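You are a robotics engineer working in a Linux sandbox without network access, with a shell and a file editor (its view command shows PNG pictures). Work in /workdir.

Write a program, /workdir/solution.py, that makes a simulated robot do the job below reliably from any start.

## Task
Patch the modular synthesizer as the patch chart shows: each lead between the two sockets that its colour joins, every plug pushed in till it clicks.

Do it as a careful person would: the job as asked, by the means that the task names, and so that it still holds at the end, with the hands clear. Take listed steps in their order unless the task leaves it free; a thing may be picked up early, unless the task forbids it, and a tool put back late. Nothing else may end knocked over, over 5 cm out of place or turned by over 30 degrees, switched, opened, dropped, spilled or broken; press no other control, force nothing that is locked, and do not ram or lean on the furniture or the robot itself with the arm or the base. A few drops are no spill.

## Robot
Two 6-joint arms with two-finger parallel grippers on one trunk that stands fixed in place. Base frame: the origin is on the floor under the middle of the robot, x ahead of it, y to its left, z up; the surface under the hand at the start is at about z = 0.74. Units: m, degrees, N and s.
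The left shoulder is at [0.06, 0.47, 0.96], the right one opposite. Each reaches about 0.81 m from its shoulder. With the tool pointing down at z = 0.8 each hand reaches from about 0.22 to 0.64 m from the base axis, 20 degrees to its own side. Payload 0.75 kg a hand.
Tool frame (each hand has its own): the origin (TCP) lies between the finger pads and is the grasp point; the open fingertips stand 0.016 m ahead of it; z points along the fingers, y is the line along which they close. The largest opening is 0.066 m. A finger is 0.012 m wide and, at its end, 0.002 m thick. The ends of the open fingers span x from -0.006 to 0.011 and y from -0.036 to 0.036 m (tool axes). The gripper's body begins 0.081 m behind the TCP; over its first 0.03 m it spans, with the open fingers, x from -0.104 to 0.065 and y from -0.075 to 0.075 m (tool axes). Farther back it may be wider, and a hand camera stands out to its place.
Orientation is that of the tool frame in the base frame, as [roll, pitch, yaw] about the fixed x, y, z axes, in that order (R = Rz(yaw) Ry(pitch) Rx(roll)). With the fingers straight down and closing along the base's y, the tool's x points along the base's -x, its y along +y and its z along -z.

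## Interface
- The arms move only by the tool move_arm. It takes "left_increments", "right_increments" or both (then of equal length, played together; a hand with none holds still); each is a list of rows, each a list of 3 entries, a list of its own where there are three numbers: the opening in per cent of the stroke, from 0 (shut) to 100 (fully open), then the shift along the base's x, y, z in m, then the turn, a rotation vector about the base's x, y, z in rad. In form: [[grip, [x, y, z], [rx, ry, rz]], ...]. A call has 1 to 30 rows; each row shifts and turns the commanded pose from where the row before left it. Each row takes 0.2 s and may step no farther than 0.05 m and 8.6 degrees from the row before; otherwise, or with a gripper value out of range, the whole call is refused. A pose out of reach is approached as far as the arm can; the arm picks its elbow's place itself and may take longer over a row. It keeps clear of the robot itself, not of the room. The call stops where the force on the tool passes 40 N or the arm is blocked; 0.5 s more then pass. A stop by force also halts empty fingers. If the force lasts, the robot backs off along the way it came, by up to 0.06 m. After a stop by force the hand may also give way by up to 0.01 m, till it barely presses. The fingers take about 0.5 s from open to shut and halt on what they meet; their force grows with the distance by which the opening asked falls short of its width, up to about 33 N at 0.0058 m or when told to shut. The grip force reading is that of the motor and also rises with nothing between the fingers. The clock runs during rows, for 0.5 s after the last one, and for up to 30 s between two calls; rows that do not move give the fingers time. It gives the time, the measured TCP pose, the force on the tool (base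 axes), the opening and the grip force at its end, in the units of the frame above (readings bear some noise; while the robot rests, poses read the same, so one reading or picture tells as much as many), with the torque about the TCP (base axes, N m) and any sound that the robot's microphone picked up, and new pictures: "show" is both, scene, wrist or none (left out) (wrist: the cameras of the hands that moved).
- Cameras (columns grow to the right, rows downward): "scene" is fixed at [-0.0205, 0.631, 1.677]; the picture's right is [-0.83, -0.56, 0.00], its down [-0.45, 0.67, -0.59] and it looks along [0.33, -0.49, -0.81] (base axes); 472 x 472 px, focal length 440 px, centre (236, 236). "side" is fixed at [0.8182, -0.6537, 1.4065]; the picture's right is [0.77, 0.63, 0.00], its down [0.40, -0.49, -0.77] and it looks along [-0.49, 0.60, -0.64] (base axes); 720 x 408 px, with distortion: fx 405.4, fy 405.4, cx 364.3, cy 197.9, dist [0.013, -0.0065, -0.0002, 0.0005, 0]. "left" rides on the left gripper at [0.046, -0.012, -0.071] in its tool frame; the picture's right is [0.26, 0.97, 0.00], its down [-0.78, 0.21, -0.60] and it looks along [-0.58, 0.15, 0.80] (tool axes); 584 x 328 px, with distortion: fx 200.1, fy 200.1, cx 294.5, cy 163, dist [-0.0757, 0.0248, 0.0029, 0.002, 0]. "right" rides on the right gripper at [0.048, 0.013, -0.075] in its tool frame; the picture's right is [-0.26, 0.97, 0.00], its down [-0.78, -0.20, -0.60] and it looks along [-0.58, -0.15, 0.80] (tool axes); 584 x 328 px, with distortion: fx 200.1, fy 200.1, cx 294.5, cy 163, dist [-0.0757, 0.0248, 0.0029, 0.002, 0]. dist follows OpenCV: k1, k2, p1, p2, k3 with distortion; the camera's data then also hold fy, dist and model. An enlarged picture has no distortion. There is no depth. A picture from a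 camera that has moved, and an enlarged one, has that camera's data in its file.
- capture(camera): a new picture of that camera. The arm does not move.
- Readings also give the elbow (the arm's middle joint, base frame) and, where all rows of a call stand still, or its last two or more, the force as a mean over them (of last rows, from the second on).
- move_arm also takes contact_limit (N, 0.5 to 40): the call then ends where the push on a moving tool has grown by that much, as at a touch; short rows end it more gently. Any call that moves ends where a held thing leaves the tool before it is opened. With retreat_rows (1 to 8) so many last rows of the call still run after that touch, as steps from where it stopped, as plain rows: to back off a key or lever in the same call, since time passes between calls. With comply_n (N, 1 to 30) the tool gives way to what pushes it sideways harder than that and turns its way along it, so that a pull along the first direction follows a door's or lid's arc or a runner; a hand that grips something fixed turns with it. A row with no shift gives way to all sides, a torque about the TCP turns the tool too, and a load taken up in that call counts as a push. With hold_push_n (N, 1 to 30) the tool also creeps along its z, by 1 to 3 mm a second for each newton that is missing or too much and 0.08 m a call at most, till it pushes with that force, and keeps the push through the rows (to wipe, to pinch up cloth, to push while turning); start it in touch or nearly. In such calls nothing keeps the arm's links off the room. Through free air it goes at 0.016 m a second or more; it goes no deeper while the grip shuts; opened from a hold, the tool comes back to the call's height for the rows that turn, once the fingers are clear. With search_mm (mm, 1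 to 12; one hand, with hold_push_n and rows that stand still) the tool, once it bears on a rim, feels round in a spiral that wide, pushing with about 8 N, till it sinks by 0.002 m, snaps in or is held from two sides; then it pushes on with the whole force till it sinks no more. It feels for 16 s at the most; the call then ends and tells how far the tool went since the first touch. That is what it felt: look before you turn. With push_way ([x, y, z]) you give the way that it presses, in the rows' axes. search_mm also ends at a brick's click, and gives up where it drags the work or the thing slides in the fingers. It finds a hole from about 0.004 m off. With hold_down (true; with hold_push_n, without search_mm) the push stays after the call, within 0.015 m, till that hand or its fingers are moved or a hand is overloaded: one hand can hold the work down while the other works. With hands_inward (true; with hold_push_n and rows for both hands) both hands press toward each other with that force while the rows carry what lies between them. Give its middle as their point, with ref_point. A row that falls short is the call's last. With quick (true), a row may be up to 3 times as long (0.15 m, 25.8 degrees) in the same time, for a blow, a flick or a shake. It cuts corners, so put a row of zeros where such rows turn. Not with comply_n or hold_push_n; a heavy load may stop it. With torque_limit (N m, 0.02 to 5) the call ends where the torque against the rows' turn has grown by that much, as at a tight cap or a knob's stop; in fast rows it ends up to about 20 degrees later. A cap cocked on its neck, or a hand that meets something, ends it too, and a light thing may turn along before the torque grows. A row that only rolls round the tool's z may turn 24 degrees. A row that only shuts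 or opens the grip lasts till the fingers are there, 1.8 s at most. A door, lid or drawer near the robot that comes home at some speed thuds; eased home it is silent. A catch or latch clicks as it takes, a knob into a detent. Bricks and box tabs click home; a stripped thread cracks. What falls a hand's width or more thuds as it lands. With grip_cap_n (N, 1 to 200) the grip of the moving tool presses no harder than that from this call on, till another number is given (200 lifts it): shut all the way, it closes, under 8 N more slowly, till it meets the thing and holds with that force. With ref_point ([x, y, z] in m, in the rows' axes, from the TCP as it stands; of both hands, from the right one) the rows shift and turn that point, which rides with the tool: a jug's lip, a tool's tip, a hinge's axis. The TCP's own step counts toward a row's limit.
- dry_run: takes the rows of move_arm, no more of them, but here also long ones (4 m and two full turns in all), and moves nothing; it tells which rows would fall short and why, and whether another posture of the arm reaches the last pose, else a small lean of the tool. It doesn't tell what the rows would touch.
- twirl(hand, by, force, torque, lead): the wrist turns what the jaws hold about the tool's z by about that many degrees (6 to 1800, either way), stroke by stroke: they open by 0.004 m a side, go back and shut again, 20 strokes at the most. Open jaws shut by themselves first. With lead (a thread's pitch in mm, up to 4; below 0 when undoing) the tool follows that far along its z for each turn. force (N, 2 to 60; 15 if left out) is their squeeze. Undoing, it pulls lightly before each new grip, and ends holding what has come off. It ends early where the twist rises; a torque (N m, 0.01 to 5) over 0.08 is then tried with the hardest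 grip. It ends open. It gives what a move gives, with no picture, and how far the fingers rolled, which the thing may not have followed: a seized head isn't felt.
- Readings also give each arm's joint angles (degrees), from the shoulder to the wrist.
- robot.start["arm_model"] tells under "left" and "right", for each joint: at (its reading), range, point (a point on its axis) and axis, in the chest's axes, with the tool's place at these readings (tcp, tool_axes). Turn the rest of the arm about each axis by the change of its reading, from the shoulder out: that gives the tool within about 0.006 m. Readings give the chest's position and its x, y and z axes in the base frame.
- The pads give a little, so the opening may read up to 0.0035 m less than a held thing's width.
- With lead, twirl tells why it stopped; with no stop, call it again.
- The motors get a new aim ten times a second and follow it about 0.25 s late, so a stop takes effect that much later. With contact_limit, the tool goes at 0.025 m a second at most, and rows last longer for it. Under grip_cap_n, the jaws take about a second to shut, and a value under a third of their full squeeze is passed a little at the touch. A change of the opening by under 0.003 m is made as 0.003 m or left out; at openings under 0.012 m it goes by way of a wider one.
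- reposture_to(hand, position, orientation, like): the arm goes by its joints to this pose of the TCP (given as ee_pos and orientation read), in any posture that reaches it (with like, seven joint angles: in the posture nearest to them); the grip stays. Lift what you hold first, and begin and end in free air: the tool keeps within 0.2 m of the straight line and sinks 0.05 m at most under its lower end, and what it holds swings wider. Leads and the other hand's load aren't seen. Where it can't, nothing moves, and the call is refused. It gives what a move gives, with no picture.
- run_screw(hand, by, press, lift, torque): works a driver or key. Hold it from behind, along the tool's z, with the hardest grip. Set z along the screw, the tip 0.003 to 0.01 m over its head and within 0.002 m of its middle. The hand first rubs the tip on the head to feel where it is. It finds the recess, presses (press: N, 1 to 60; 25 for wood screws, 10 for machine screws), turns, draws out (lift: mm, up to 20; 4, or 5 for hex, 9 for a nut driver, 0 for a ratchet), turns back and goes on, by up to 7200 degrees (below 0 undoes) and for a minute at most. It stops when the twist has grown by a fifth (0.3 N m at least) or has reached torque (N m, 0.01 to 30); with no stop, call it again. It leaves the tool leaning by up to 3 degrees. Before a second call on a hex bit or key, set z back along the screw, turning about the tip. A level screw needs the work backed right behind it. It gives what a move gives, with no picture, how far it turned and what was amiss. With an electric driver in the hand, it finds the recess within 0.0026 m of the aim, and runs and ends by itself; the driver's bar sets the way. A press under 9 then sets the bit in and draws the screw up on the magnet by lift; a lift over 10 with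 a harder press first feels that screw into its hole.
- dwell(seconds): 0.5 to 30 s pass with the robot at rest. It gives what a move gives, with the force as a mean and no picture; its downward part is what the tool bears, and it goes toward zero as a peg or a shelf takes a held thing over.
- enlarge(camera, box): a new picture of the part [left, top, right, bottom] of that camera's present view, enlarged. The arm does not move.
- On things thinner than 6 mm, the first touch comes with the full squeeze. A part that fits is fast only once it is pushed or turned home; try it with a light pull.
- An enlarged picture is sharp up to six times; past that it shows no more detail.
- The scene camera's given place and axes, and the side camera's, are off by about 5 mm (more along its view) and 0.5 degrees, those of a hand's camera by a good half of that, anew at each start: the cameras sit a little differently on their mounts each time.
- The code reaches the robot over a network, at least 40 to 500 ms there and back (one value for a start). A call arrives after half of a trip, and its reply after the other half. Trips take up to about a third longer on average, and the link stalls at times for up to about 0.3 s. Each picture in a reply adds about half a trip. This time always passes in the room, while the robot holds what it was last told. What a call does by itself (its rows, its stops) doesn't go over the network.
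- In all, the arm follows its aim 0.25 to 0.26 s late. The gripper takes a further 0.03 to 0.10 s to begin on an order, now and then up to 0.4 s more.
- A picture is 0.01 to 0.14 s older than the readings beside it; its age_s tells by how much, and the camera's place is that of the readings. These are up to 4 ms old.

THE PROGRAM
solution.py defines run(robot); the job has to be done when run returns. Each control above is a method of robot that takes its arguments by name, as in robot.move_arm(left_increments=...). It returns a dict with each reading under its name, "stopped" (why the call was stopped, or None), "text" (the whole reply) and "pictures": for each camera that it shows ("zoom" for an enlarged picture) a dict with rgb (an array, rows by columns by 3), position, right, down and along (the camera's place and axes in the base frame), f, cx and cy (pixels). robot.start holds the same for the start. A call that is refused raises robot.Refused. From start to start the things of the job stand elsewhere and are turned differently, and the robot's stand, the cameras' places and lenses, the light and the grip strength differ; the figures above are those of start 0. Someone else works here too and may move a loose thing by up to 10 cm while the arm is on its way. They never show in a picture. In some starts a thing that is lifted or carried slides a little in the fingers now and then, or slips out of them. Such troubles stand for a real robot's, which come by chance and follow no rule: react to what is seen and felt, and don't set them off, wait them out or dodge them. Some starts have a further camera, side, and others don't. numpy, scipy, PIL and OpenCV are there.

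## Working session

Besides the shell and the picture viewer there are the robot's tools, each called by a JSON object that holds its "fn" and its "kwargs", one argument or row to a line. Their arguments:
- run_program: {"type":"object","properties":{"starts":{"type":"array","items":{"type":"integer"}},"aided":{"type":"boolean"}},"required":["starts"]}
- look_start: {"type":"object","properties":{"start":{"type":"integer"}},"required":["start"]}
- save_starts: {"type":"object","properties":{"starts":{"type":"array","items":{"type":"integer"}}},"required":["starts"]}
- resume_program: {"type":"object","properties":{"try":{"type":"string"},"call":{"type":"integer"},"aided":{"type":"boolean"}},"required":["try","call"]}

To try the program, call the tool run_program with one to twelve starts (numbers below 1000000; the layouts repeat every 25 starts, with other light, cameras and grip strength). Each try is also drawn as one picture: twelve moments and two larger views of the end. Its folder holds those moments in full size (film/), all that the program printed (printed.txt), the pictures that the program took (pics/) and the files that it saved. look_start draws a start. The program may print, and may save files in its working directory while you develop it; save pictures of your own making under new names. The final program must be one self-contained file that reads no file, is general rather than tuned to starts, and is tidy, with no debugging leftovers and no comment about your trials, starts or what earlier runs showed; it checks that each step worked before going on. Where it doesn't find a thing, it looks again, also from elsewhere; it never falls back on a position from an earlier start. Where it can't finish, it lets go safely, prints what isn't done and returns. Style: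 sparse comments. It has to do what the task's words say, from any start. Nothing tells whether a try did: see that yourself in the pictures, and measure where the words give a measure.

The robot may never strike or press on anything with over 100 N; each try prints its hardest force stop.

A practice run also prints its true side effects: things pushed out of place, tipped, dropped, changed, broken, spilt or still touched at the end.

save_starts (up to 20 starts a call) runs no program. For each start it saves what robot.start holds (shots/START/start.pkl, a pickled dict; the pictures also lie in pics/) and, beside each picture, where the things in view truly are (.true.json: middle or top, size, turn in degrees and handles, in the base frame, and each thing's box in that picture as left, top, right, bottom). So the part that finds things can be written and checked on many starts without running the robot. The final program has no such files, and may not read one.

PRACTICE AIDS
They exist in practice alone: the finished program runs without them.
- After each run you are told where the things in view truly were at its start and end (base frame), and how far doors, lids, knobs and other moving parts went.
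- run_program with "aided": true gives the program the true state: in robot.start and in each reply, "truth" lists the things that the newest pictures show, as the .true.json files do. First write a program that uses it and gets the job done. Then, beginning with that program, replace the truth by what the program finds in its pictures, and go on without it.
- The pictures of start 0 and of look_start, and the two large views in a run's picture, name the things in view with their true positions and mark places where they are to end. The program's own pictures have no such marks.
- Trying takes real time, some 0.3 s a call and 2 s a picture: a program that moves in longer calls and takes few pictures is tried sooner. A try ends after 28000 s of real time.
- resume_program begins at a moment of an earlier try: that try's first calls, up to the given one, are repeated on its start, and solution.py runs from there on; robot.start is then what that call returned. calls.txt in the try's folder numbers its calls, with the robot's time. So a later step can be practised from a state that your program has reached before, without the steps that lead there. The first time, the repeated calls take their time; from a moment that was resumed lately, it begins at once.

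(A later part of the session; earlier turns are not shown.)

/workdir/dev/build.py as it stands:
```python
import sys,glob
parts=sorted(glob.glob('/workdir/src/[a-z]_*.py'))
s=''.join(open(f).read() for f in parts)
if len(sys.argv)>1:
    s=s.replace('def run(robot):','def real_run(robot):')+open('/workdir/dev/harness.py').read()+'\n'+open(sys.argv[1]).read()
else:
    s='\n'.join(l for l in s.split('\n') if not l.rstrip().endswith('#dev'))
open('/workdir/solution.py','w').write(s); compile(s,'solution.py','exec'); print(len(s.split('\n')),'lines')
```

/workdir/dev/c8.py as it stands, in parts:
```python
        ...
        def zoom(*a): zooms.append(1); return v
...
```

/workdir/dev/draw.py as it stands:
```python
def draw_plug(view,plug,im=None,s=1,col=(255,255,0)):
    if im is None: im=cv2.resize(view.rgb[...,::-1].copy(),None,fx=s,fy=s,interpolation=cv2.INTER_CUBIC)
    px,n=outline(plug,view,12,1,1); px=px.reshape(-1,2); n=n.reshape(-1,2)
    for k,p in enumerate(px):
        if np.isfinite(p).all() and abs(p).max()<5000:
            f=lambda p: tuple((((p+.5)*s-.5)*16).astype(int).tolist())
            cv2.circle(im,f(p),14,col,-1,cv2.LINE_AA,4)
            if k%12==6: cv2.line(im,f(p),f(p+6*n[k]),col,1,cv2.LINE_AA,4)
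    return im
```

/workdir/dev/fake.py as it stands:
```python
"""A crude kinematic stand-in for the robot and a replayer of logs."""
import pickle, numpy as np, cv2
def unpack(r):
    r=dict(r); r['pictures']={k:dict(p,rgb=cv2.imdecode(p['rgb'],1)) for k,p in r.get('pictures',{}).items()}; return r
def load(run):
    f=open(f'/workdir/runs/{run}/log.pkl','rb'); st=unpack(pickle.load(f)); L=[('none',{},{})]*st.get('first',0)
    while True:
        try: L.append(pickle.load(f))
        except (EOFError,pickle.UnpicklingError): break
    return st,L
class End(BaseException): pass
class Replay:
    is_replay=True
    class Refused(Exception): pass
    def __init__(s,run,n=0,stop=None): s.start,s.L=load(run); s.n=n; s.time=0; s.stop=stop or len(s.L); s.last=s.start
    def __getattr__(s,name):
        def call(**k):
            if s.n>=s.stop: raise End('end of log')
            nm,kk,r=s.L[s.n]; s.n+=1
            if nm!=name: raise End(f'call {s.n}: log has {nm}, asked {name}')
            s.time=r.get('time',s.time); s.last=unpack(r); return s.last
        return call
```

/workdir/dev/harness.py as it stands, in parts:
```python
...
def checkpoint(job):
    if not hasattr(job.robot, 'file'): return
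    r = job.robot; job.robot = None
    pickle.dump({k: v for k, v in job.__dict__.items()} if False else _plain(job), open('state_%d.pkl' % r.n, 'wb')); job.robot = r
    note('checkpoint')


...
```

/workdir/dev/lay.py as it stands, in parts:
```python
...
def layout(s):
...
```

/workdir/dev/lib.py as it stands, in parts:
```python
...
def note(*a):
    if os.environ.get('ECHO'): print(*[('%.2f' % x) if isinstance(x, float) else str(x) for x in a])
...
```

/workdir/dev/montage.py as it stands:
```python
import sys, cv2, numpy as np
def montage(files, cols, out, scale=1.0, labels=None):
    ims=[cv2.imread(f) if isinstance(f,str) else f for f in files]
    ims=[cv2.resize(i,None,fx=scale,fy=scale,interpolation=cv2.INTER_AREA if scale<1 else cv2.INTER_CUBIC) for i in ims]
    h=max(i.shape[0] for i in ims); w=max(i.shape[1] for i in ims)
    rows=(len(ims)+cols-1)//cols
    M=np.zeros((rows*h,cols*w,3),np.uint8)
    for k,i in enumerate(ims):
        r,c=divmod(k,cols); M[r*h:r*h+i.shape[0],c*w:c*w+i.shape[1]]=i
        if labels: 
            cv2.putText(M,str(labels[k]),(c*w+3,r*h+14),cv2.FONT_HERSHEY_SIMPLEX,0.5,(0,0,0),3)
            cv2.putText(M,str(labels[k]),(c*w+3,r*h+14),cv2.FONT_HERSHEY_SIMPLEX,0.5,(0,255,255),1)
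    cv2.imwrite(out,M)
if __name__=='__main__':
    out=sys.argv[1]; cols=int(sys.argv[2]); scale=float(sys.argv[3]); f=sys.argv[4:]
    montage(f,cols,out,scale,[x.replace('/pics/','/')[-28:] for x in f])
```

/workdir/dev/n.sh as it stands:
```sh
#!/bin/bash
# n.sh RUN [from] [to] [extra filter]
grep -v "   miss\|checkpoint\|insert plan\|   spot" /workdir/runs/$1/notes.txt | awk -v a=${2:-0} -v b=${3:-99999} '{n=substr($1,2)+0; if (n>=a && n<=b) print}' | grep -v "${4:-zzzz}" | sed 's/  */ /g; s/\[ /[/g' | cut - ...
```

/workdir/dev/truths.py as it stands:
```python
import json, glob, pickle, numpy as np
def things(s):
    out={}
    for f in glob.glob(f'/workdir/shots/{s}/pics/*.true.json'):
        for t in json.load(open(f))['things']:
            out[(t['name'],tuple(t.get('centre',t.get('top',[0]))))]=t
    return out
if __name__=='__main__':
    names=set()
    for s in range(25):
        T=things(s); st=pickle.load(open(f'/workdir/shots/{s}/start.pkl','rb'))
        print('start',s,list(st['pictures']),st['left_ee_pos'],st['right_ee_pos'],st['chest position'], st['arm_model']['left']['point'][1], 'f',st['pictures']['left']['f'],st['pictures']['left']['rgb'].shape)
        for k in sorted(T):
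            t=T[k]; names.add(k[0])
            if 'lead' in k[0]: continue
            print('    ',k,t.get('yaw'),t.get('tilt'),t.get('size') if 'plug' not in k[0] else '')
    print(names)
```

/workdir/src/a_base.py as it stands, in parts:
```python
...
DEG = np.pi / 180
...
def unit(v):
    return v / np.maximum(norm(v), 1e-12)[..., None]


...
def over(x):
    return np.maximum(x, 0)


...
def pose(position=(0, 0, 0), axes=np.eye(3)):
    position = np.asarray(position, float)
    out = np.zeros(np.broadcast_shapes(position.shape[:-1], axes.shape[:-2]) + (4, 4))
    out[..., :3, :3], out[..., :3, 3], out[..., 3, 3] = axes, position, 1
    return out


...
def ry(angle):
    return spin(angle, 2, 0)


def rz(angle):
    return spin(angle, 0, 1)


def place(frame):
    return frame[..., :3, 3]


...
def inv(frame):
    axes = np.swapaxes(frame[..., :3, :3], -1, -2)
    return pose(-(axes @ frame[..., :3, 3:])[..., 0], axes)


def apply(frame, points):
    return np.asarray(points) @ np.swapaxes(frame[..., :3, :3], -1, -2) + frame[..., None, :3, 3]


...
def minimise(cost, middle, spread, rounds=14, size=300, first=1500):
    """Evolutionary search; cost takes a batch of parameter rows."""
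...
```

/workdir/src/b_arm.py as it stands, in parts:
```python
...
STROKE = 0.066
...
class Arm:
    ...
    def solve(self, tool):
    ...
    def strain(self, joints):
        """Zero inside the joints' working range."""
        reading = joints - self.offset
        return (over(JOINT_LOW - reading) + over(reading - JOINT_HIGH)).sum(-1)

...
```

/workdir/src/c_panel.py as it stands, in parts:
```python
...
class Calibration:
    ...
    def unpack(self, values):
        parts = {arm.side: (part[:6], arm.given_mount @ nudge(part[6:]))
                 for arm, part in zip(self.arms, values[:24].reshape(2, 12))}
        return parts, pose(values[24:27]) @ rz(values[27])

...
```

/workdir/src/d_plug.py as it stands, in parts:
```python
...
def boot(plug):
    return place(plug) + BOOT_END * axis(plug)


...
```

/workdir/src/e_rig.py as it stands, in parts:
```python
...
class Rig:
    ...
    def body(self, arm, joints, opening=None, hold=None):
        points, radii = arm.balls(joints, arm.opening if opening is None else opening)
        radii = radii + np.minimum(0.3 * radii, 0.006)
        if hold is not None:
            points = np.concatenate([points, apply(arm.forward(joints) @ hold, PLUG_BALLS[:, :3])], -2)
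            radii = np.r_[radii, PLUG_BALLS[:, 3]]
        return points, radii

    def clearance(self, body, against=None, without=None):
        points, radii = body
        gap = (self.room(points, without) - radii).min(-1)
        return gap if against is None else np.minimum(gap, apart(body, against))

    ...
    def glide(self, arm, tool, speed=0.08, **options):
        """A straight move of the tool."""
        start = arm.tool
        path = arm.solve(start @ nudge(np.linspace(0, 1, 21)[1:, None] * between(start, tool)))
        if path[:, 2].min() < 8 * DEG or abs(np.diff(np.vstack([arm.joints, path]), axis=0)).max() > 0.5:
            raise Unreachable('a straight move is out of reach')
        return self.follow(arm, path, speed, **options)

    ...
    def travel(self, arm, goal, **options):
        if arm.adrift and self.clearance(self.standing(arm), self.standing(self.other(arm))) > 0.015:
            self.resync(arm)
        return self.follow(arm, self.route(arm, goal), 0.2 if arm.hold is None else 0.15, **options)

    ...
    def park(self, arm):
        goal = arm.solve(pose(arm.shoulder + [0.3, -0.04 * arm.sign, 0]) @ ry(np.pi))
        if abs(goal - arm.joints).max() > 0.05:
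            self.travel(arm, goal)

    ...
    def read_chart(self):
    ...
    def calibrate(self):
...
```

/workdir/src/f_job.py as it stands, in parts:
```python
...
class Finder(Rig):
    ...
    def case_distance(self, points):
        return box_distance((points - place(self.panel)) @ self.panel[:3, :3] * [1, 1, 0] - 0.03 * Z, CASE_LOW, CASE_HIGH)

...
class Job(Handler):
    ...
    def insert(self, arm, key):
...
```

View /workdir/view/m1.png

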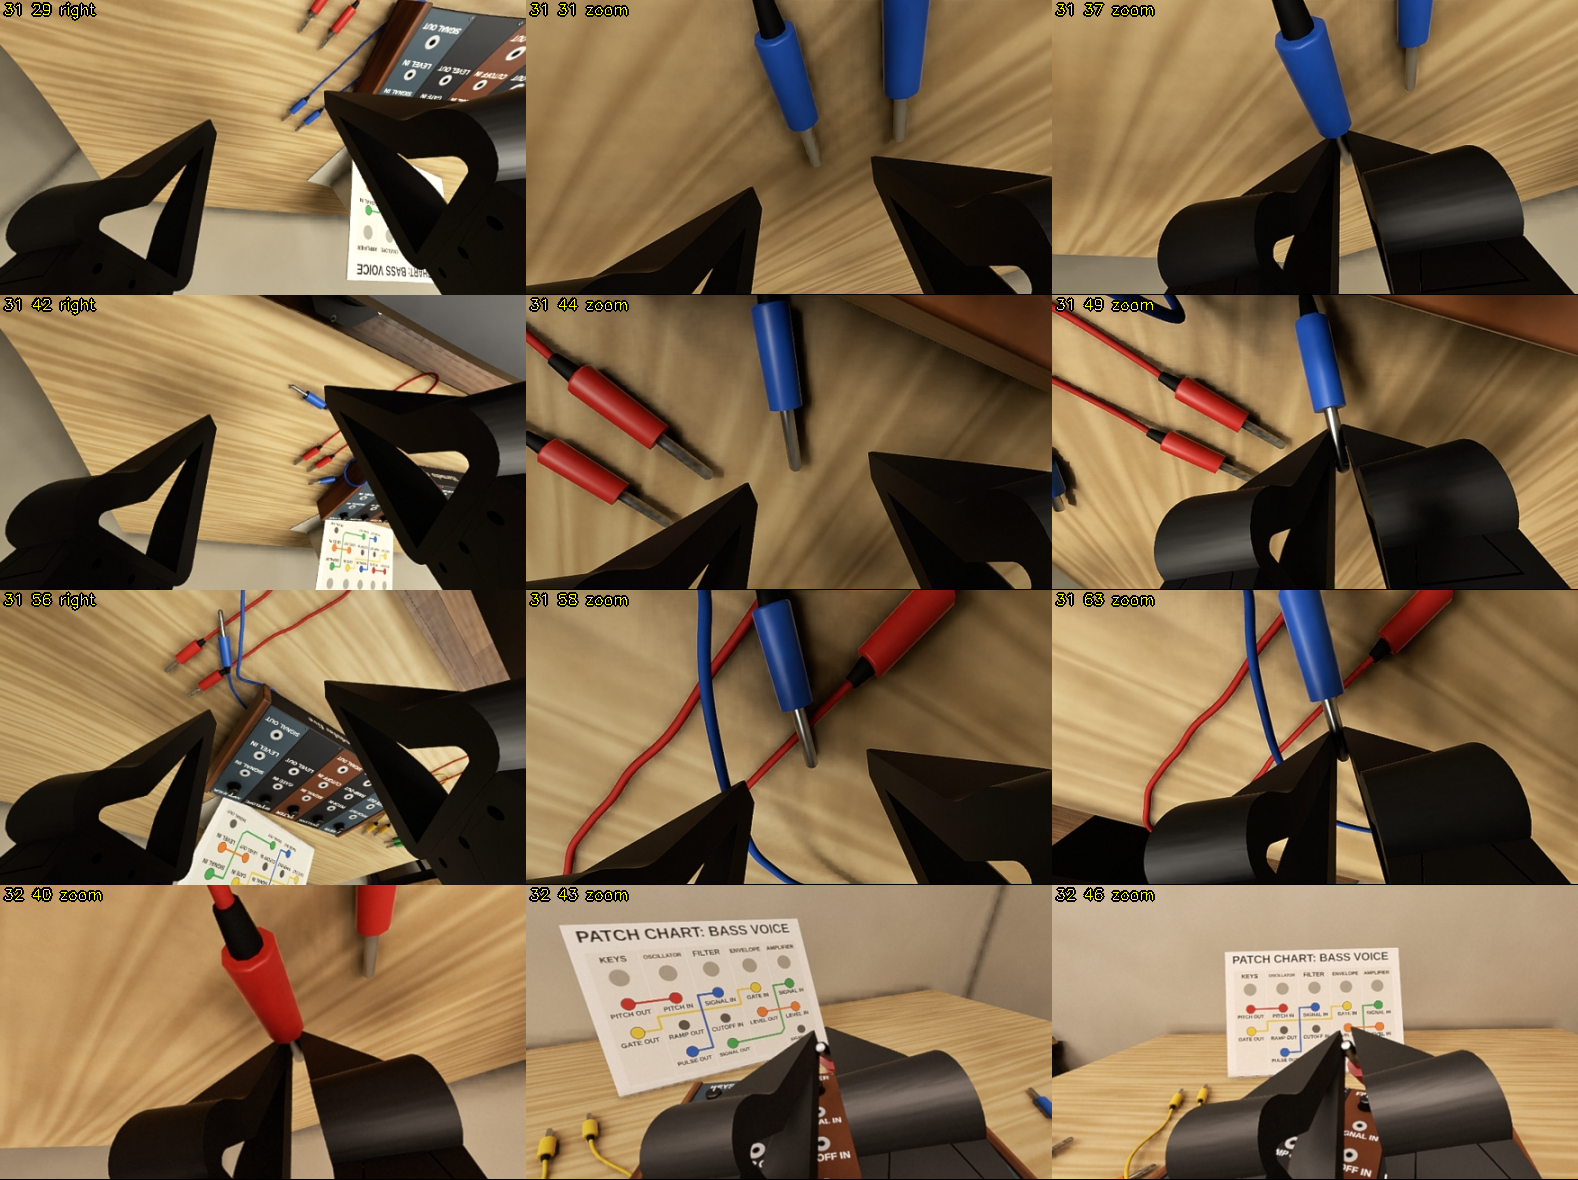

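```bash
cd /workdir && python3 - <<'EOF'
import sys; sys.path.insert(0,'dev')
from lib import *
ims=[];lab=[]
st,L=load('016_start31')
for i,box in ((29,(270,0,470,150)),(42,(300,60,500,220)),(54,None),(55,None),(56,(180,0,380,170))):
    im=unpack(L[i-1][2])['pictures']; im=list(im.values())[0]['rgb'][...,::-1]
    if box: im=cv2.resize(im[box[1]:box[3],box[0]:box[2]],None,fx=2.6,fy=2.6,interpolation=cv2.INTER_CUBIC)
    ims.append(im[:440,:584].copy()); lab.append(str(i))
for f in sorted(glob.glob('runs/016_start31/snap*'))[:4]:
    im=cv2.imread(f); ims.append(cv2.resize(im,None,fx=min(584/im.shape[1],440/im.shape[0]),fy=min(584/im.shape[1],440/im.shape[0]))); lab.append(f[-16:])
montage(ims,3,'view/m1.png',0.9,lab)
EOF
```

```text
(no output)
```

View /workdir/view/m1.png

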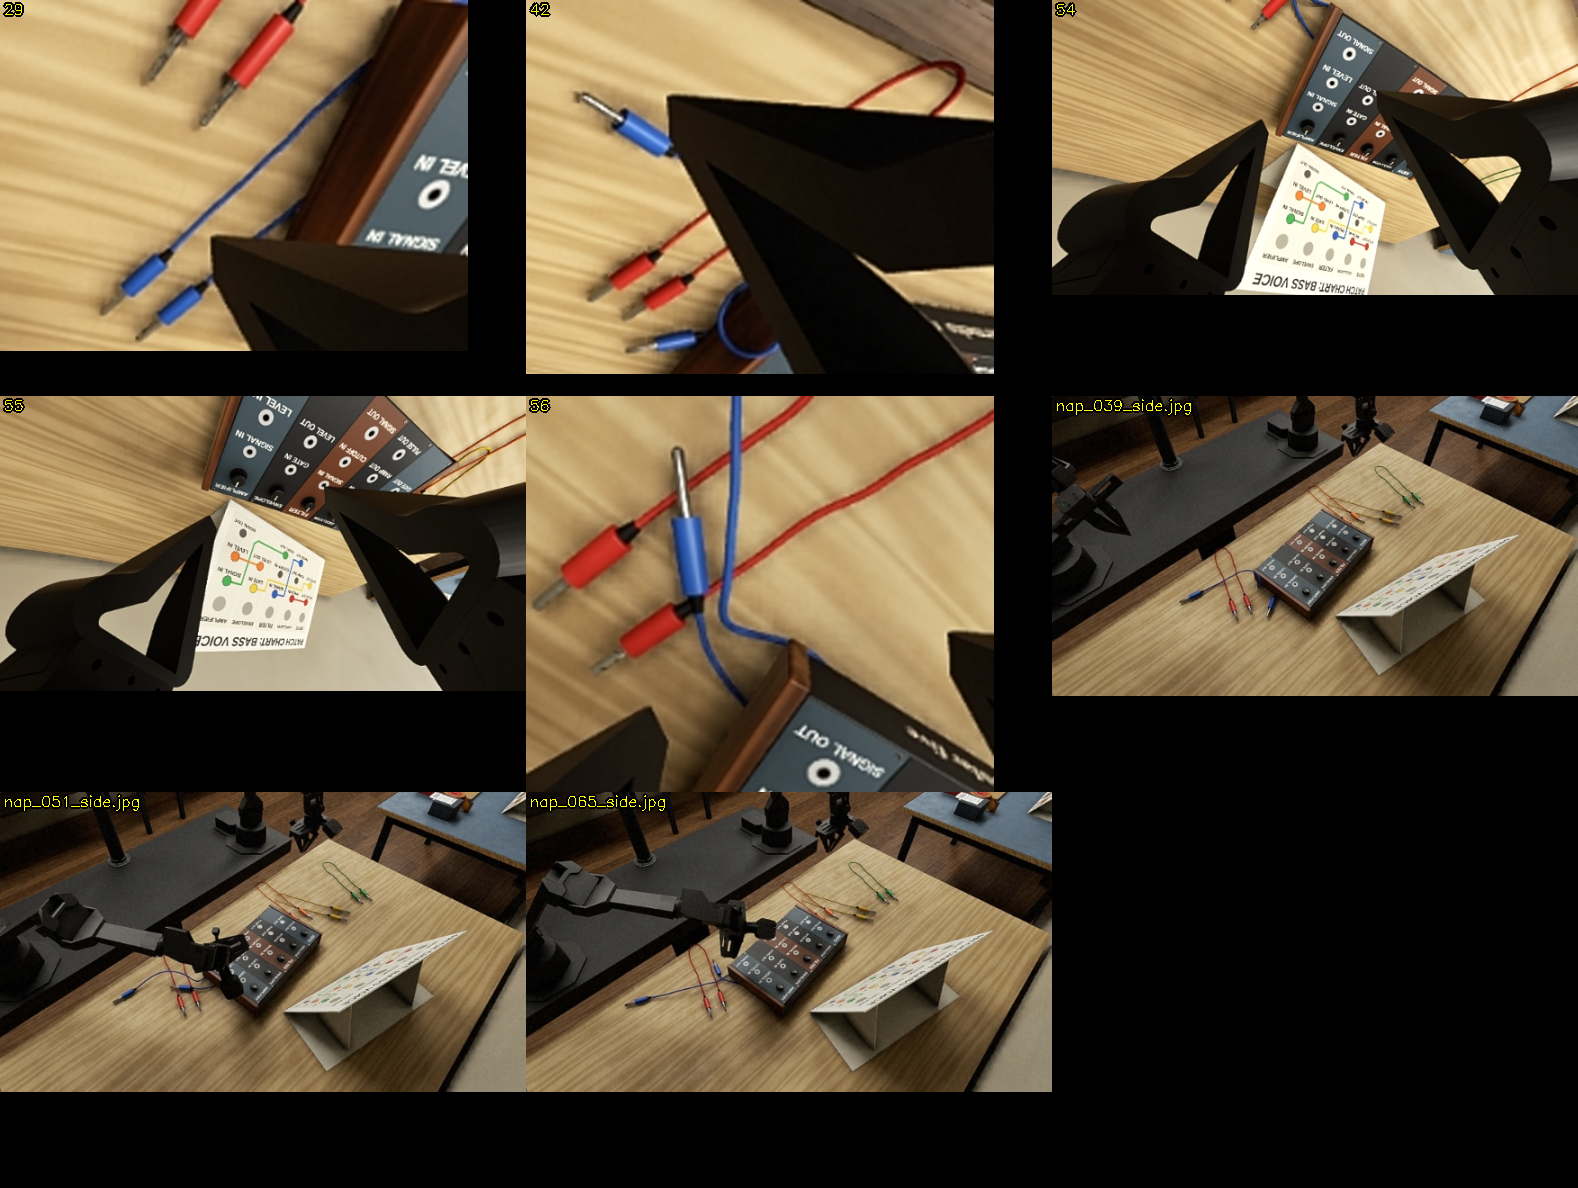

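```bash
cd /workdir && cat > dev/u1.py <<'EOF'
from lay import *
for s in range(25):
    J,P,_=layout(s); T=things(s); line=''
    for (name,c),t in T.items():
        if name.endswith('lead'):
            col=name.split()[0]
            if len(P.get(col,[]))<2: continue
            b=np.mean([boot(p) for p in P[col]],0); m=np.array(c); d=unit((m-b)*[1,1,0]); side=np.cross(Z,d)
            pts=np.array([b+d*t+side*w for t in np.linspace(0,0.2,21) for w in(-0.022,0.022)])
            dist=J.case_distance(pts)
            if dist.min()<0.012:
                loc=apply(inv(J.panel),np.array([b,b+0.2*d]))[:,:2]
                line+=f' {col}: depth {-dist.min()*1000:.0f} boots {(loc[0]*1000).round()} bend {(loc[1]*1000).round()} size {t.get("size")}'
    if line: print(s,line)
EOF
python3 dev/u1.py; for s in 29; do echo == $s; W=170 dev/n.sh 016_start$s 28 200 'pick plan\|resync\|press\|rings'; done
```

```text
3  red: depth 0 boots [ -11. -241.] bend [-195. -163.] size None
4  orange: depth 21 boots [160. 160.] bend [-32. 214.] size None
5  orange: depth 20 boots [ 85. 248.] bend [-101.  174.] size None
6  blue: depth 31 boots [  70. -242.] bend [ -96. -130.] size None
7  red: depth 31 boots [ 205. -157.] bend [  10. -114.] size None yellow: depth -4 boots [ 47. 338.] bend [-96. 198.] size None
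17  orange: depth -11 boots [ 11. 273.] bend [-169.  186.] size None
18  orange: depth -3 boots [-38. 239.] bend [-219.  153.] size None
21  orange: depth 2 boots [133. 192.] bend [-59. 246.] size None
== 29
[29 100s] find orange [0.54 0.22 0.75] []
[33 105s] find orange [0.54 -0.42 0.75] [array([630.29, 41.02, 747.44])]
[36 117s] close [625.66 34.74 748.02] 740.17 [0.99 -0.13 0.03] 1.12 plan 5.61 27.00
[38 122s] at grip [-3.15 -1.05 -1.25] [-11.5 7.8 3.4]
[39 123s] gripped left 0.00 [-5.07 1.06 26.43]
[41 127s] TROUBLE the left hand missed the plug
[44 131s] find orange [0.64 0.04 0.75] [array([624.65, 30.18, 747.62]), array([631.83, 77.13, 747.51])]
[46 137s] close [631.99 78.43 748. ] 740.17 [0.99 -0.14 0.02] 1.09 plan 2.45 14.00
[49 143s] at grip [-2.42 -2.13 0.02] [-11.8 8.5 4.7]
[50 144s] gripped left 4.80 [29.82 2.16 -6.4 ]
[52 146s] in hand left [29.63 -0.01 -8.88] -49.05 along 30.65 score 0.97 4.80
[52 146s] carry left [302.47 370.36 1077.2 ] [-2.43 -0.46 -19.05] 0.00
[53 153s] handover plan [289.67 -114.39 1028.63] [-30.68 60.47 -156.68 203.35] 4.93 [-76.23 38.82 82.11 118.66 31.01 62.21] [63.69 19.02 74.72 -12.49 79.8 -62.7 ]
[56 162s] in hand left [29.78 -0.01 -8.16] -50.29 along 30.39 score 1.00 4.80
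[58 168s] taker sees [1. 1.57 -2.6 ] [-0.38 0.71 -0. ] 1.10
[61 172s] at grip [-1.11 0.83 0.85] [0.4 2. 3.2]
[62 173s] gripped right 13.40 [6.12 -0.81 6.93]
[65 177s] in hand right [5.09 0.01 6.72] 20.33 along 0.72 score 0.97 13.40
[68 185s] find orange [0.42 0.16 0.75] [array([468.33, 86.52, 747.39])]
[70 192s] TROUBLE the orange plug is not where it was
[74 200s] in hand right [5.03 0.01 7.28] 20.28 along 0.22 score 0.96 13.40
[76 203s] in hand right [5.15 0.02 7.07] 19.94 along 0.38 score 0.99 13.40
[76 203s] ring [0.46 0.45 0. ] 0.8333333 tip [-0.15 -1.64 14.98]
[78 207s] down [-0.03 -0.63 26.32] [0.9 0.3 3. ]
[83 223s] # None ['heard: snap']
[90 235s] find orange [0.46 0.08 0.81] [array([465.28, 93.55, 747.71])]
[92 241s] close [454.55 106.54 747.79] 740.17 [0.89 0.45 -0.03] 0.97 plan 0.28 22.00
[94 245s] close [456.36 101.97 747.39] 740.17 [0.82 0.58 -0.01] 0.93 plan 0.26 22.00
[96 250s] at grip [-1.33 -0.64 -1.85] [1. 0.6 6.2]
[97 251s] gripped left 4.80 [40.45 0.73 15.71]
[99 253s] in hand left [42.76 -0.01 -1.35] -67.67 along 39.68 score 0.85 4.80
[99 253s] handover plan [301.51 -2.81 912.91] [-2.83 27.66 -24.21 181.79] 1.09 [-52.82 43.03 64.9 -19.67 58.19 -51.95] [78.66 42.98 71.43 -48.08 66.37 -76.47]
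[101 258s] in hand left [40.96 -0. -0.5 ] -69.60 along 37.88 score 0.88 4.80
[103 266s] taker sees [-3.61 5.24 -0.82] [-0.69 -0.04 0. ] 0.56
[103 266s] TROUBLE the right hand does not see the plug
[104 266s] put down left [449.15 154.47 749.44] [0.56 0.09 -2.12] 1.02
[108 276s] DONE {(3, 1): 'orange'} set()
```

```bash
cd /workdir && cat > dev/x14.py <<'EOF'
def experiment(robot):
    J=Job(robot); J.calibrate(); J.patch=J.read_chart(); checkpoint(J)
    s=int(os.getcwd().split('start')[-1])%25
    arm=J.right if s in(6,7) else J.left; sg=arm.sign; arm.grip=STROKE
    for p,az in {6:[([-0.07,-0.178,-0.058],60),([-0.11,-0.15,-0.058],30),([0.06,-0.178,-0.058],60)],7:[([0.08,-0.178,-0.058],60),([-0.07,-0.178,-0.058],60)],
                 5:[([-0.07,0.178,-0.058],-60),([-0.11,0.15,-0.058],-30)]}[s]:
        point=apply(J.panel,[p])[0]
        def tools(x): return pose(point)@rz(x[...,0])@ry(np.pi/2+x[...,1])@pose(-place(arm.mount)-x[...,3:]*Z)@rz(x[...,2])
        def cost(x):
            q=arm.solve(tools(x)); cam=place(tools(x)@arm.mount)
            return 30*arm.strain(q)+500*over(0.006-J.clearance(J.body(arm,q,STROKE)))+40*(cam[...,2]-J.table)+(x[...,0]-az*DEG)**2+50*(x[...,3]-0.14)**2+x[...,2]**2
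        b,v=minimise(cost,[az*DEG,0.3,0,0.14],[0.6,0.3,0.3,0.04]); note('low view',b,v)
        J.travel(arm,arm.solve(pose(0.08*Z)@tools(b))); J.glide(arm,tools(b),show='wrist'); J.zoom(arm,point,0.05); J.glide(arm,pose(0.08*Z)@tools(b))
    J.park(arm)
EOF
python3 dev/build.py dev/x14.py; for s in 38 25; do echo == $s; W=170 dev/n.sh 016_start$s 28 200 'pick plan\|resync\|press\|rings\|at grip\| ring \|down \['; done
```

```text
1723 lines
== 38
[29 93s] find yellow [0.54 0.44 0.75] [array([608.08, 392.39, 746.45]), array([623.62, 434.41, 746.48])]
[31 98s] close [607.59 392.88 746.65] 739.23 [0.95 -0.31 0.01] 1.09 plan 0.18 22.00
[34 103s] gripped left 4.90 [38.2 0.91 6.76]
[36 105s] in hand left [38.38 0.03 4.78] -76.33 along 34.46 score 1.01 4.90
[36 105s] handover plan [342.91 119.88 916.62] [2.53 26.34 -77.07 201.48] 1.30 [-27.35 32.24 116.17 -113.37 56.29 36. ] [72.98 62.71 30.54 -29.32 65.82 -87.24]
[38 111s] in hand left [38.35 0.02 5.02] -75.97 along 34.34 score 1.04 4.90
[40 118s] taker sees [2.17 -1.25 -0.97] [0.2 -1.46 -0. ] 1.09
[45 123s] gripped right 13.60 [5.37 0.81 9.52]
[48 126s] in hand right [6.06 0. 10.01] 26.41 along -2.85 score 1.02 13.60
[48 126s] handover plan [348.72 20.63 921.37] [-1.67 15.56 -179.81 335.36] 0.69 [75.45 48.76 61.61 -51.88 67.06 -82.41] [-46.76 43.96 61.44 -22.79 61.82 -42.02]
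[50 129s] in hand right [5.97 0.01 9.74] 27.10 along -2.58 score 1.08 13.60
[52 133s] taker sees [2.72 -0.59 0.45] [-1.96 2.49 -0.04] 0.93
[56 137s] gripped left 4.90 [39.34 -0.21 0.85]
[59 140s] in hand left [40.42 0.01 2.6 ] -82.19 along 37.11 score 1.07 4.90
[59 140s] handover plan [338.88 152.28 936.13] [30.24 16.04 -22.82 182.86] 0.93 [-36.31 18.52 98.18 -21.23 46.94 -58.98] [73.89 61.38 32.56 -32.17 56.44 -123.55]
[61 145s] in hand left [39.96 0.02 2.67] -81.87 along 36.65 score 1.12 4.90
[63 148s] taker sees [0.53 -1.08 -0.91] [-0.19 0.2 -0. ] 1.11
[68 154s] gripped right 12.20 [11.12 0.15 2.58]
[71 158s] in hand right [10.28 0.01 2.74] 41.98 along -0.49 score 1.05 12.20
[71 158s] handover plan [354.91 39.97 946.25] [-13.05 23.83 -123.44 307.93] 0.38 [69.9 37.95 77.07 -55.43 33.84 -22.19] [-36.56 42.12 72.77 -57.87 61.82 -12.05]
[73 162s] in hand right [10.49 -0. 1.48] 42.24 along 0.26 score 0.96 12.20
[75 165s] taker sees [-3.46 -1.78 1.57] [0.18 -3.79 -0.01] 0.52
[75 165s] TROUBLE the left hand does not see the plug
[76 165s] handover plan [358.47 47.53 934.11] [-13.35 27.53 -123.76 307.05] 0.41 [68.7 40.26 74.22 -48.46 32.47 -27.03] [-35.08 44.42 72.51 -59.32 64.25 -11.78]
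[79 170s] in hand right [10.45 -0. 1.58] 42.76 along 0.13 score 0.95 12.20
[81 173s] taker sees [-2.88 -0.98 1.63] [-0.58 -3.37 0.02] 0.51
[81 173s] TROUBLE the left hand does not see the plug
[82 173s] handover plan [348.09 46.46 943.83] [-12.51 25.57 -123.32 307.68] 0.40 [70.03 38.35 76.31 -51.91 32.54 -24.5 ] [-36.22 41.06 75.62 -58.99 61.76 -11.69]
[84 176s] in hand right [10.48 -0. 1.64] 42.73 along 0.07 score 0.94 12.20
[86 177s] taker sees [-2.89 -0.56 1.89] [-1.35 -2.85 0.03] 0.51
[86 177s] TROUBLE the left hand does not see the plug
[87 177s] put down right [470.16 -229.24 759.62] [-19.63 19.57 -180.95] 2.22
[88 182s] # stopped in row 14 (right hand): the arm was blocked; the commanded pose is now the measured one ['stops so far: 1', 'stopped in row 14 (right hand): the arm w
[88 182s] TROUBLE the right arm was stopped: stopped in row 14 (right hand): the arm was blocked; the commanded pose is now the measured one
[89 182s] DONE {} set()
[90 185s] # None ['stops so far: 1']
[92 192s] # None ['heard: thud', 'stops so far: 1']
[93 194s] # None ['stops so far: 1']
== 25
[30 90s] find orange [0.54 0.34 0.75] [array([545.42, 256.16, 746.42]), array([558.07, 297.87, 746.38])]
[32 96s] close [544.85 255.73 746.53] 739.02 [0.96 -0.29 0.02] 1.11 plan 0.16 22.00
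[35 100s] gripped left 4.80 [36.36 0.81 2.43]
[37 102s] in hand left [36.62 0.02 1.31] -76.44 along 33.57 score 1.10 4.80
[37 102s] handover plan [310.92 95.78 929.57] [0.72 18.9 -25.57 180.92] 0.90 [-43.71 27.27 87.24 -25.46 52.96 -38.43] [80.78 62.88 34.24 -49.28 77.5 -90.31]
[39 107s] in hand left [36.56 0.03 0.68] -76.43 along 33.66 score 1.10 4.80
[42 115s] taker sees [-0.11 -1.02 -1.24] [-0.07 -0.15 0. ] 1.15
[46 120s] gripped right 13.60 [6.6 0.31 9.45]
[49 123s] in hand right [7.2 -0. 9.31] 21.30 along -2.50 score 1.15 13.60
[50 126s] find orange [0.56 0.3 0.75] []
[51 128s] find orange [0.62 0.26 0.75] []
[52 129s] find orange [0.44 0.3 0.75] [array([524.3 , 283.6 , 746.31])]
[54 132s] close [523.02 284.05 746.72] 739.02 [0.9 0.43 0.02] 0.98 plan 0.15 22.00
[58 138s] gripped left 4.80 [37.37 -0.44 6.86]
[60 140s] in hand left [38.21 0.02 7.86] -89.11 along 34.51 score 0.98 4.80
[60 140s] carry left [315.71 189.9 932.88] [-2.76 0.33 -13.05] 0.01
[63 149s] in hand right [6.79 -0.01 8.44] 26.51 along -1.77 score 0.92 13.60
[65 151s] in hand right [6.43 0. 11.87] 26.66 along -4.68 score 1.02 13.60
[71 160s] in hand right [6.23 0. 9.95] 34.08 along -3.04 score 1.02 13.60
[71 160s] stalled [0.2 0.17 -0.34]
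[73 162s] in hand right [7.12 0. 9.88] 31.91 along -3.40 score 0.98 13.60
[75 163s] in hand right [7.75 0.01 11.85] 32.99 along -5.44 score 1.03 13.60
[85 186s] # None ['heard: snap']
[89 190s] handover plan [313.66 101.06 931.13] [3.3 22.63 -14.14 180.94] 0.17 [-40.84 38.86 69.44 -25.71 78.46 -40.36] [80.22 62.45 34.22 -48.13 75.52 -92.94]
[91 192s] in hand left [30.97 0.02 31.41] -129.10 along 35.93 score 0.91 4.80
[91 192s] handover plan [301.39 109.51 915.36] [3.9 19.73 -5.43 180.46] 0.21 [-36.1 63.82 43.08 -42.16 115.57 -42.55] [82.2 64.84 34.24 -51.66 75.07 -89.82]
[93 194s] in hand left [31.08 -0. 30.24] -128.90 along 35.28 score 0.53 4.80
[93 194s] TROUBLE the plug was not seen in the left hand
[94 194s] handover plan [300.76 114.31 925.37] [5.78 19.4 -3.39 180.72] 0.21 [-35.69 61.68 44.92 -41.64 115.71 -44.53] [82.27 64.06 34.01 -51.76 74.21 -91.45]
[96 196s] in hand left [31.05 0. 30.17] -128.93 along 35.21 score 0.63 4.80
[98 203s] taker sees [-0.51 -0.26 -1.27] [-0.19 1.29 -0. ] 1.13
[102 207s] gripped right 13.60 [4.47 0.16 8.91]
[104 210s] # None ['left hand out of reach, approached as far as the arm can: row 4 (row 4: joint 5 at its end (1 is at the shoulder); short by 0.014 m and 0.0 degrees)']
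[104 210s] TROUBLE the left arm was stopped: out of reach
[109 220s] in hand right [5.38 -0.01 7.97] 18.82 along -0.51 score 1.07 13.60
[111 222s] in hand right [5.15 0. 8.62] 19.08 along -1.06 score 1.03 13.60
[119 243s] # None ['heard: snap']
[123 247s] DONE {(3, 1): 'orange', (4, 1): 'orange'} set()
```

{"fn": "run_program", "kwargs": {
  "starts": [31,32],
  "aided": true
}}

```text
start 31: the program ran to its end; ended at 142 s after 40 calls; force stops 0; side effects: none; picture: runs/017_start31/film.png
truly, at the start (base frame, m): red synthesizer lead middle [0.3, -0.117, 0.743]; red synthesizer plug middle [0.445, -0.148, 0.747], turned 69.0 degrees; red synthesizer plug middle [0.429, -0.189, 0.747], turned 69.0 degrees; yellow synthesizer lead middle [0.401, 0.402, 0.743]; yellow synthesizer plug middle [0.529, 0.477, 0.747], turned 112.0 degrees; yellow synthesizer plug middle [0.546, 0.436, 0.747], turned 112.0 degrees; blue synthesizer lead middle [0.481, -0.075, 0.743]; blue synthesizer plug middle [0.621, -0.124, 0.747], turned 63.0 degrees; blue synthesizer plug middle [0.601, -0.163, 0.747], turned 63.0 degrees; green synthesizer lead middle [0.406, 0.649, 0.743]; green synthesizer plug middle [0.552, 0.621, 0.747], turned 70.0 degrees; green synthesizer plug middle [0.537, 0.579, 0.747], turned 70.0 degrees; orange synthesizer lead middle [0.3, 0.361, 0.744]; orange synthesizer plug middle [0.449, 0.368, 0.748], turned 86.0 degrees; orange synthesizer plug middle [0.444, 0.324, 0.747], turned 84.0 degrees; modular synthesizer middle [0.482, 0.107, 0.771], turned -84.0 degrees
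truly, at the end (base frame, m): red synthesizer lead middle [0.3, -0.117, 0.743]; red synthesizer plug middle [0.445, -0.148, 0.747], turned 69.0 degrees; red synthesizer plug middle [0.429, -0.189, 0.747], turned 69.0 degrees; yellow synthesizer lead middle [0.401, 0.402, 0.743]; yellow synthesizer plug middle [0.529, 0.477, 0.747], turned 112.0 degrees; yellow synthesizer plug middle [0.546, 0.436, 0.747], turned 112.0 degrees; blue synthesizer lead middle [0.481, -0.075, 0.743]; blue synthesizer plug middle [0.621, -0.124, 0.747], turned 63.0 degrees; blue synthesizer plug middle [0.601, -0.163, 0.747], turned 63.0 degrees; green synthesizer lead middle [0.406, 0.649, 0.743]; green synthesizer plug middle [0.552, 0.621, 0.747], turned 70.0 degrees; green synthesizer plug middle [0.537, 0.579, 0.747], turned 70.0 degrees; orange synthesizer lead middle [0.3, 0.361, 0.744]; orange synthesizer plug middle [0.449, 0.368, 0.748], turned 86.0 degrees; orange synthesizer plug middle [0.444, 0.324, 0.747], turned 84.0 degrees; modular keys knob middle [0.532, 0.244, 0.807], turned to -0.0 degrees (shut -135.0, open 135.0)
truly, parts that move: modular keys knob turns from -135 (shut) to 135 (open) degrees: -0 at the start, -0 to -0 on the way, -0 at the end; modular oscillator knob turns from -135 (shut) to 135 (open) degrees: -0 at the start, -0 to -0 on the way, -0 at the end; modular envelope knob turns from -135 (shut) to 135 (open) degrees: -0 at the start, -0 to -0 on the way, -0 at the end; modular amplifier knob turns from -135 (shut) to 135 (open) degrees: -0 at the start, -0 to -0 on the way, -0 at the end

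start 32: the program ran to its end; ended at 131 s after 38 calls; force stops 0; side effects: none; picture: runs/017_start32/film.png
truly, at the start (base frame, m): red synthesizer lead middle [0.56, -0.203, 0.743]; red synthesizer plug middle [0.7, -0.25, 0.747], turned 63.0 degrees; red synthesizer plug middle [0.68, -0.29, 0.747], turned 63.0 degrees; yellow synthesizer lead middle [0.54, 0.215, 0.745]; yellow synthesizer plug middle [0.657, 0.302, 0.747], turned 114.0 degrees; yellow synthesizer plug middle [0.675, 0.261, 0.747], turned 114.0 degrees; blue synthesizer lead middle [0.319, -0.336, 0.742]; blue synthesizer plug middle [0.455, -0.395, 0.747], turned 59.0 degrees; blue synthesizer plug middle [0.432, -0.432, 0.747], turned 59.0 degrees; green synthesizer lead middle [0.372, 0.435, 0.743]; green synthesizer plug middle [0.521, 0.438, 0.747], turned 83.0 degrees; green synthesizer plug middle [0.515, 0.394, 0.747], turned 83.0 degrees; orange synthesizer lead middle [0.345, 0.312, 0.743]; orange synthesizer plug middle [0.474, 0.239, 0.747], turned 52.0 degrees; orange synthesizer plug middle [0.447, 0.204, 0.747], turned 52.0 degrees; modular amplifier knob middle [0.525, -0.192, 0.807], turned to -0.0 degrees (shut -135.0, open 135.0)
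truly, at the end (base frame, m): red synthesizer lead middle [0.56, -0.203, 0.743]; red synthesizer plug middle [0.7, -0.25, 0.747], turned 63.0 degrees; red synthesizer plug middle [0.68, -0.29, 0.747], turned 63.0 degrees; yellow synthesizer lead middle [0.54, 0.215, 0.745]; yellow synthesizer plug middle [0.657, 0.302, 0.747], turned 114.0 degrees; yellow synthesizer plug middle [0.675, 0.261, 0.747], turned 114.0 degrees; blue synthesizer lead middle [0.319, -0.336, 0.742]; blue synthesizer plug middle [0.455, -0.395, 0.747], turned 59.0 degrees; blue synthesizer plug middle [0.432, -0.432, 0.747], turned 59.0 degrees; green synthesizer lead middle [0.372, 0.435, 0.743]; green synthesizer plug middle [0.521, 0.438, 0.747], turned 83.0 degrees; green synthesizer plug middle [0.515, 0.394, 0.747], turned 83.0 degrees; orange synthesizer lead middle [0.345, 0.312, 0.743]; orange synthesizer plug middle [0.474, 0.239, 0.747], turned 52.0 degrees; orange synthesizer plug middle [0.447, 0.204, 0.747], turned 52.0 degrees; modular amplifier knob middle [0.525, -0.192, 0.807], turned to -0.0 degrees (shut -135.0, open 135.0)
truly, parts that move: modular amplifier knob turns from -135 (shut) to 135 (open) degrees: -0 at the start, -0 to -0 on the way, -0 at the end; modular oscillator knob turns from -135 (shut) to 135 (open) degrees: -0 at the start, -0 to -0 on the way, -0 at the end; modular envelope knob turns from -135 (shut) to 135 (open) degrees: -0 at the start, -0 to -0 on the way, -0 at the end; modular keys knob turns from -135 (shut) to 135 (open) degrees: -0 at the start, -0 to -0 on the way, -0 at the end
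```

```bash
cd /workdir; ls; wc -l src/*; ls dev; ls runs | tail -30
```

```text
dev
pics
runs
shots
solution.py
src
src_v1
src_v2
start0
view
  189 src/a_base.py
  126 src/b_arm.py
  205 src/c_panel.py
  178 src/d_plug.py
  303 src/e_rig.py
  617 src/f_job.py
 1618 total
barrel_px.pkl
barrel_px2.pkl
bg_px.pkl
build.py
c1.py
c2.py
c3.py
c4.py
c5.py
c6.py
c7.py
c8.py
cal_004_start11.pkl
cal_004_start2.pkl
cam.py
core0.py
draw.py
e1.py
e10.py
e2.py
e3.py
e4.py
e5.py
e6.py
e7.py
e8.py
e9.py
edit.py
f1.py
fake.py
h6.py
h7.py
h8.py
h9.py
harness.py
kin.py
lay.py
layouts.pkl
lib.py
montage.py
n.sh
p1.py
panel.py
pics.py
resume.py
s1.py
t1.py
t2.py
t3.py
t4.py
t5.py
t6.py
t7.py
t8.py
truths.py
u1.py
white.pkl
x10.py
x11.py
x12.py
x13.py
x14.py
x2.py
x3.py
x4.py
x5.py
x6.py
x7.py
x8.py
x9.py
010_start11
011_start11
012_start11
013_start11
014_start0
014_start13
014_start16
014_start20
014_start21
014_start4
014_start6
014_start7
015_start0
015_start11
015_start13
015_start4
016_start25
016_start27
016_start28
016_start29
016_start30
016_start31
016_start32
016_start36
016_start38
016_start41
016_start45
016_start46
017_start31
017_start32
```

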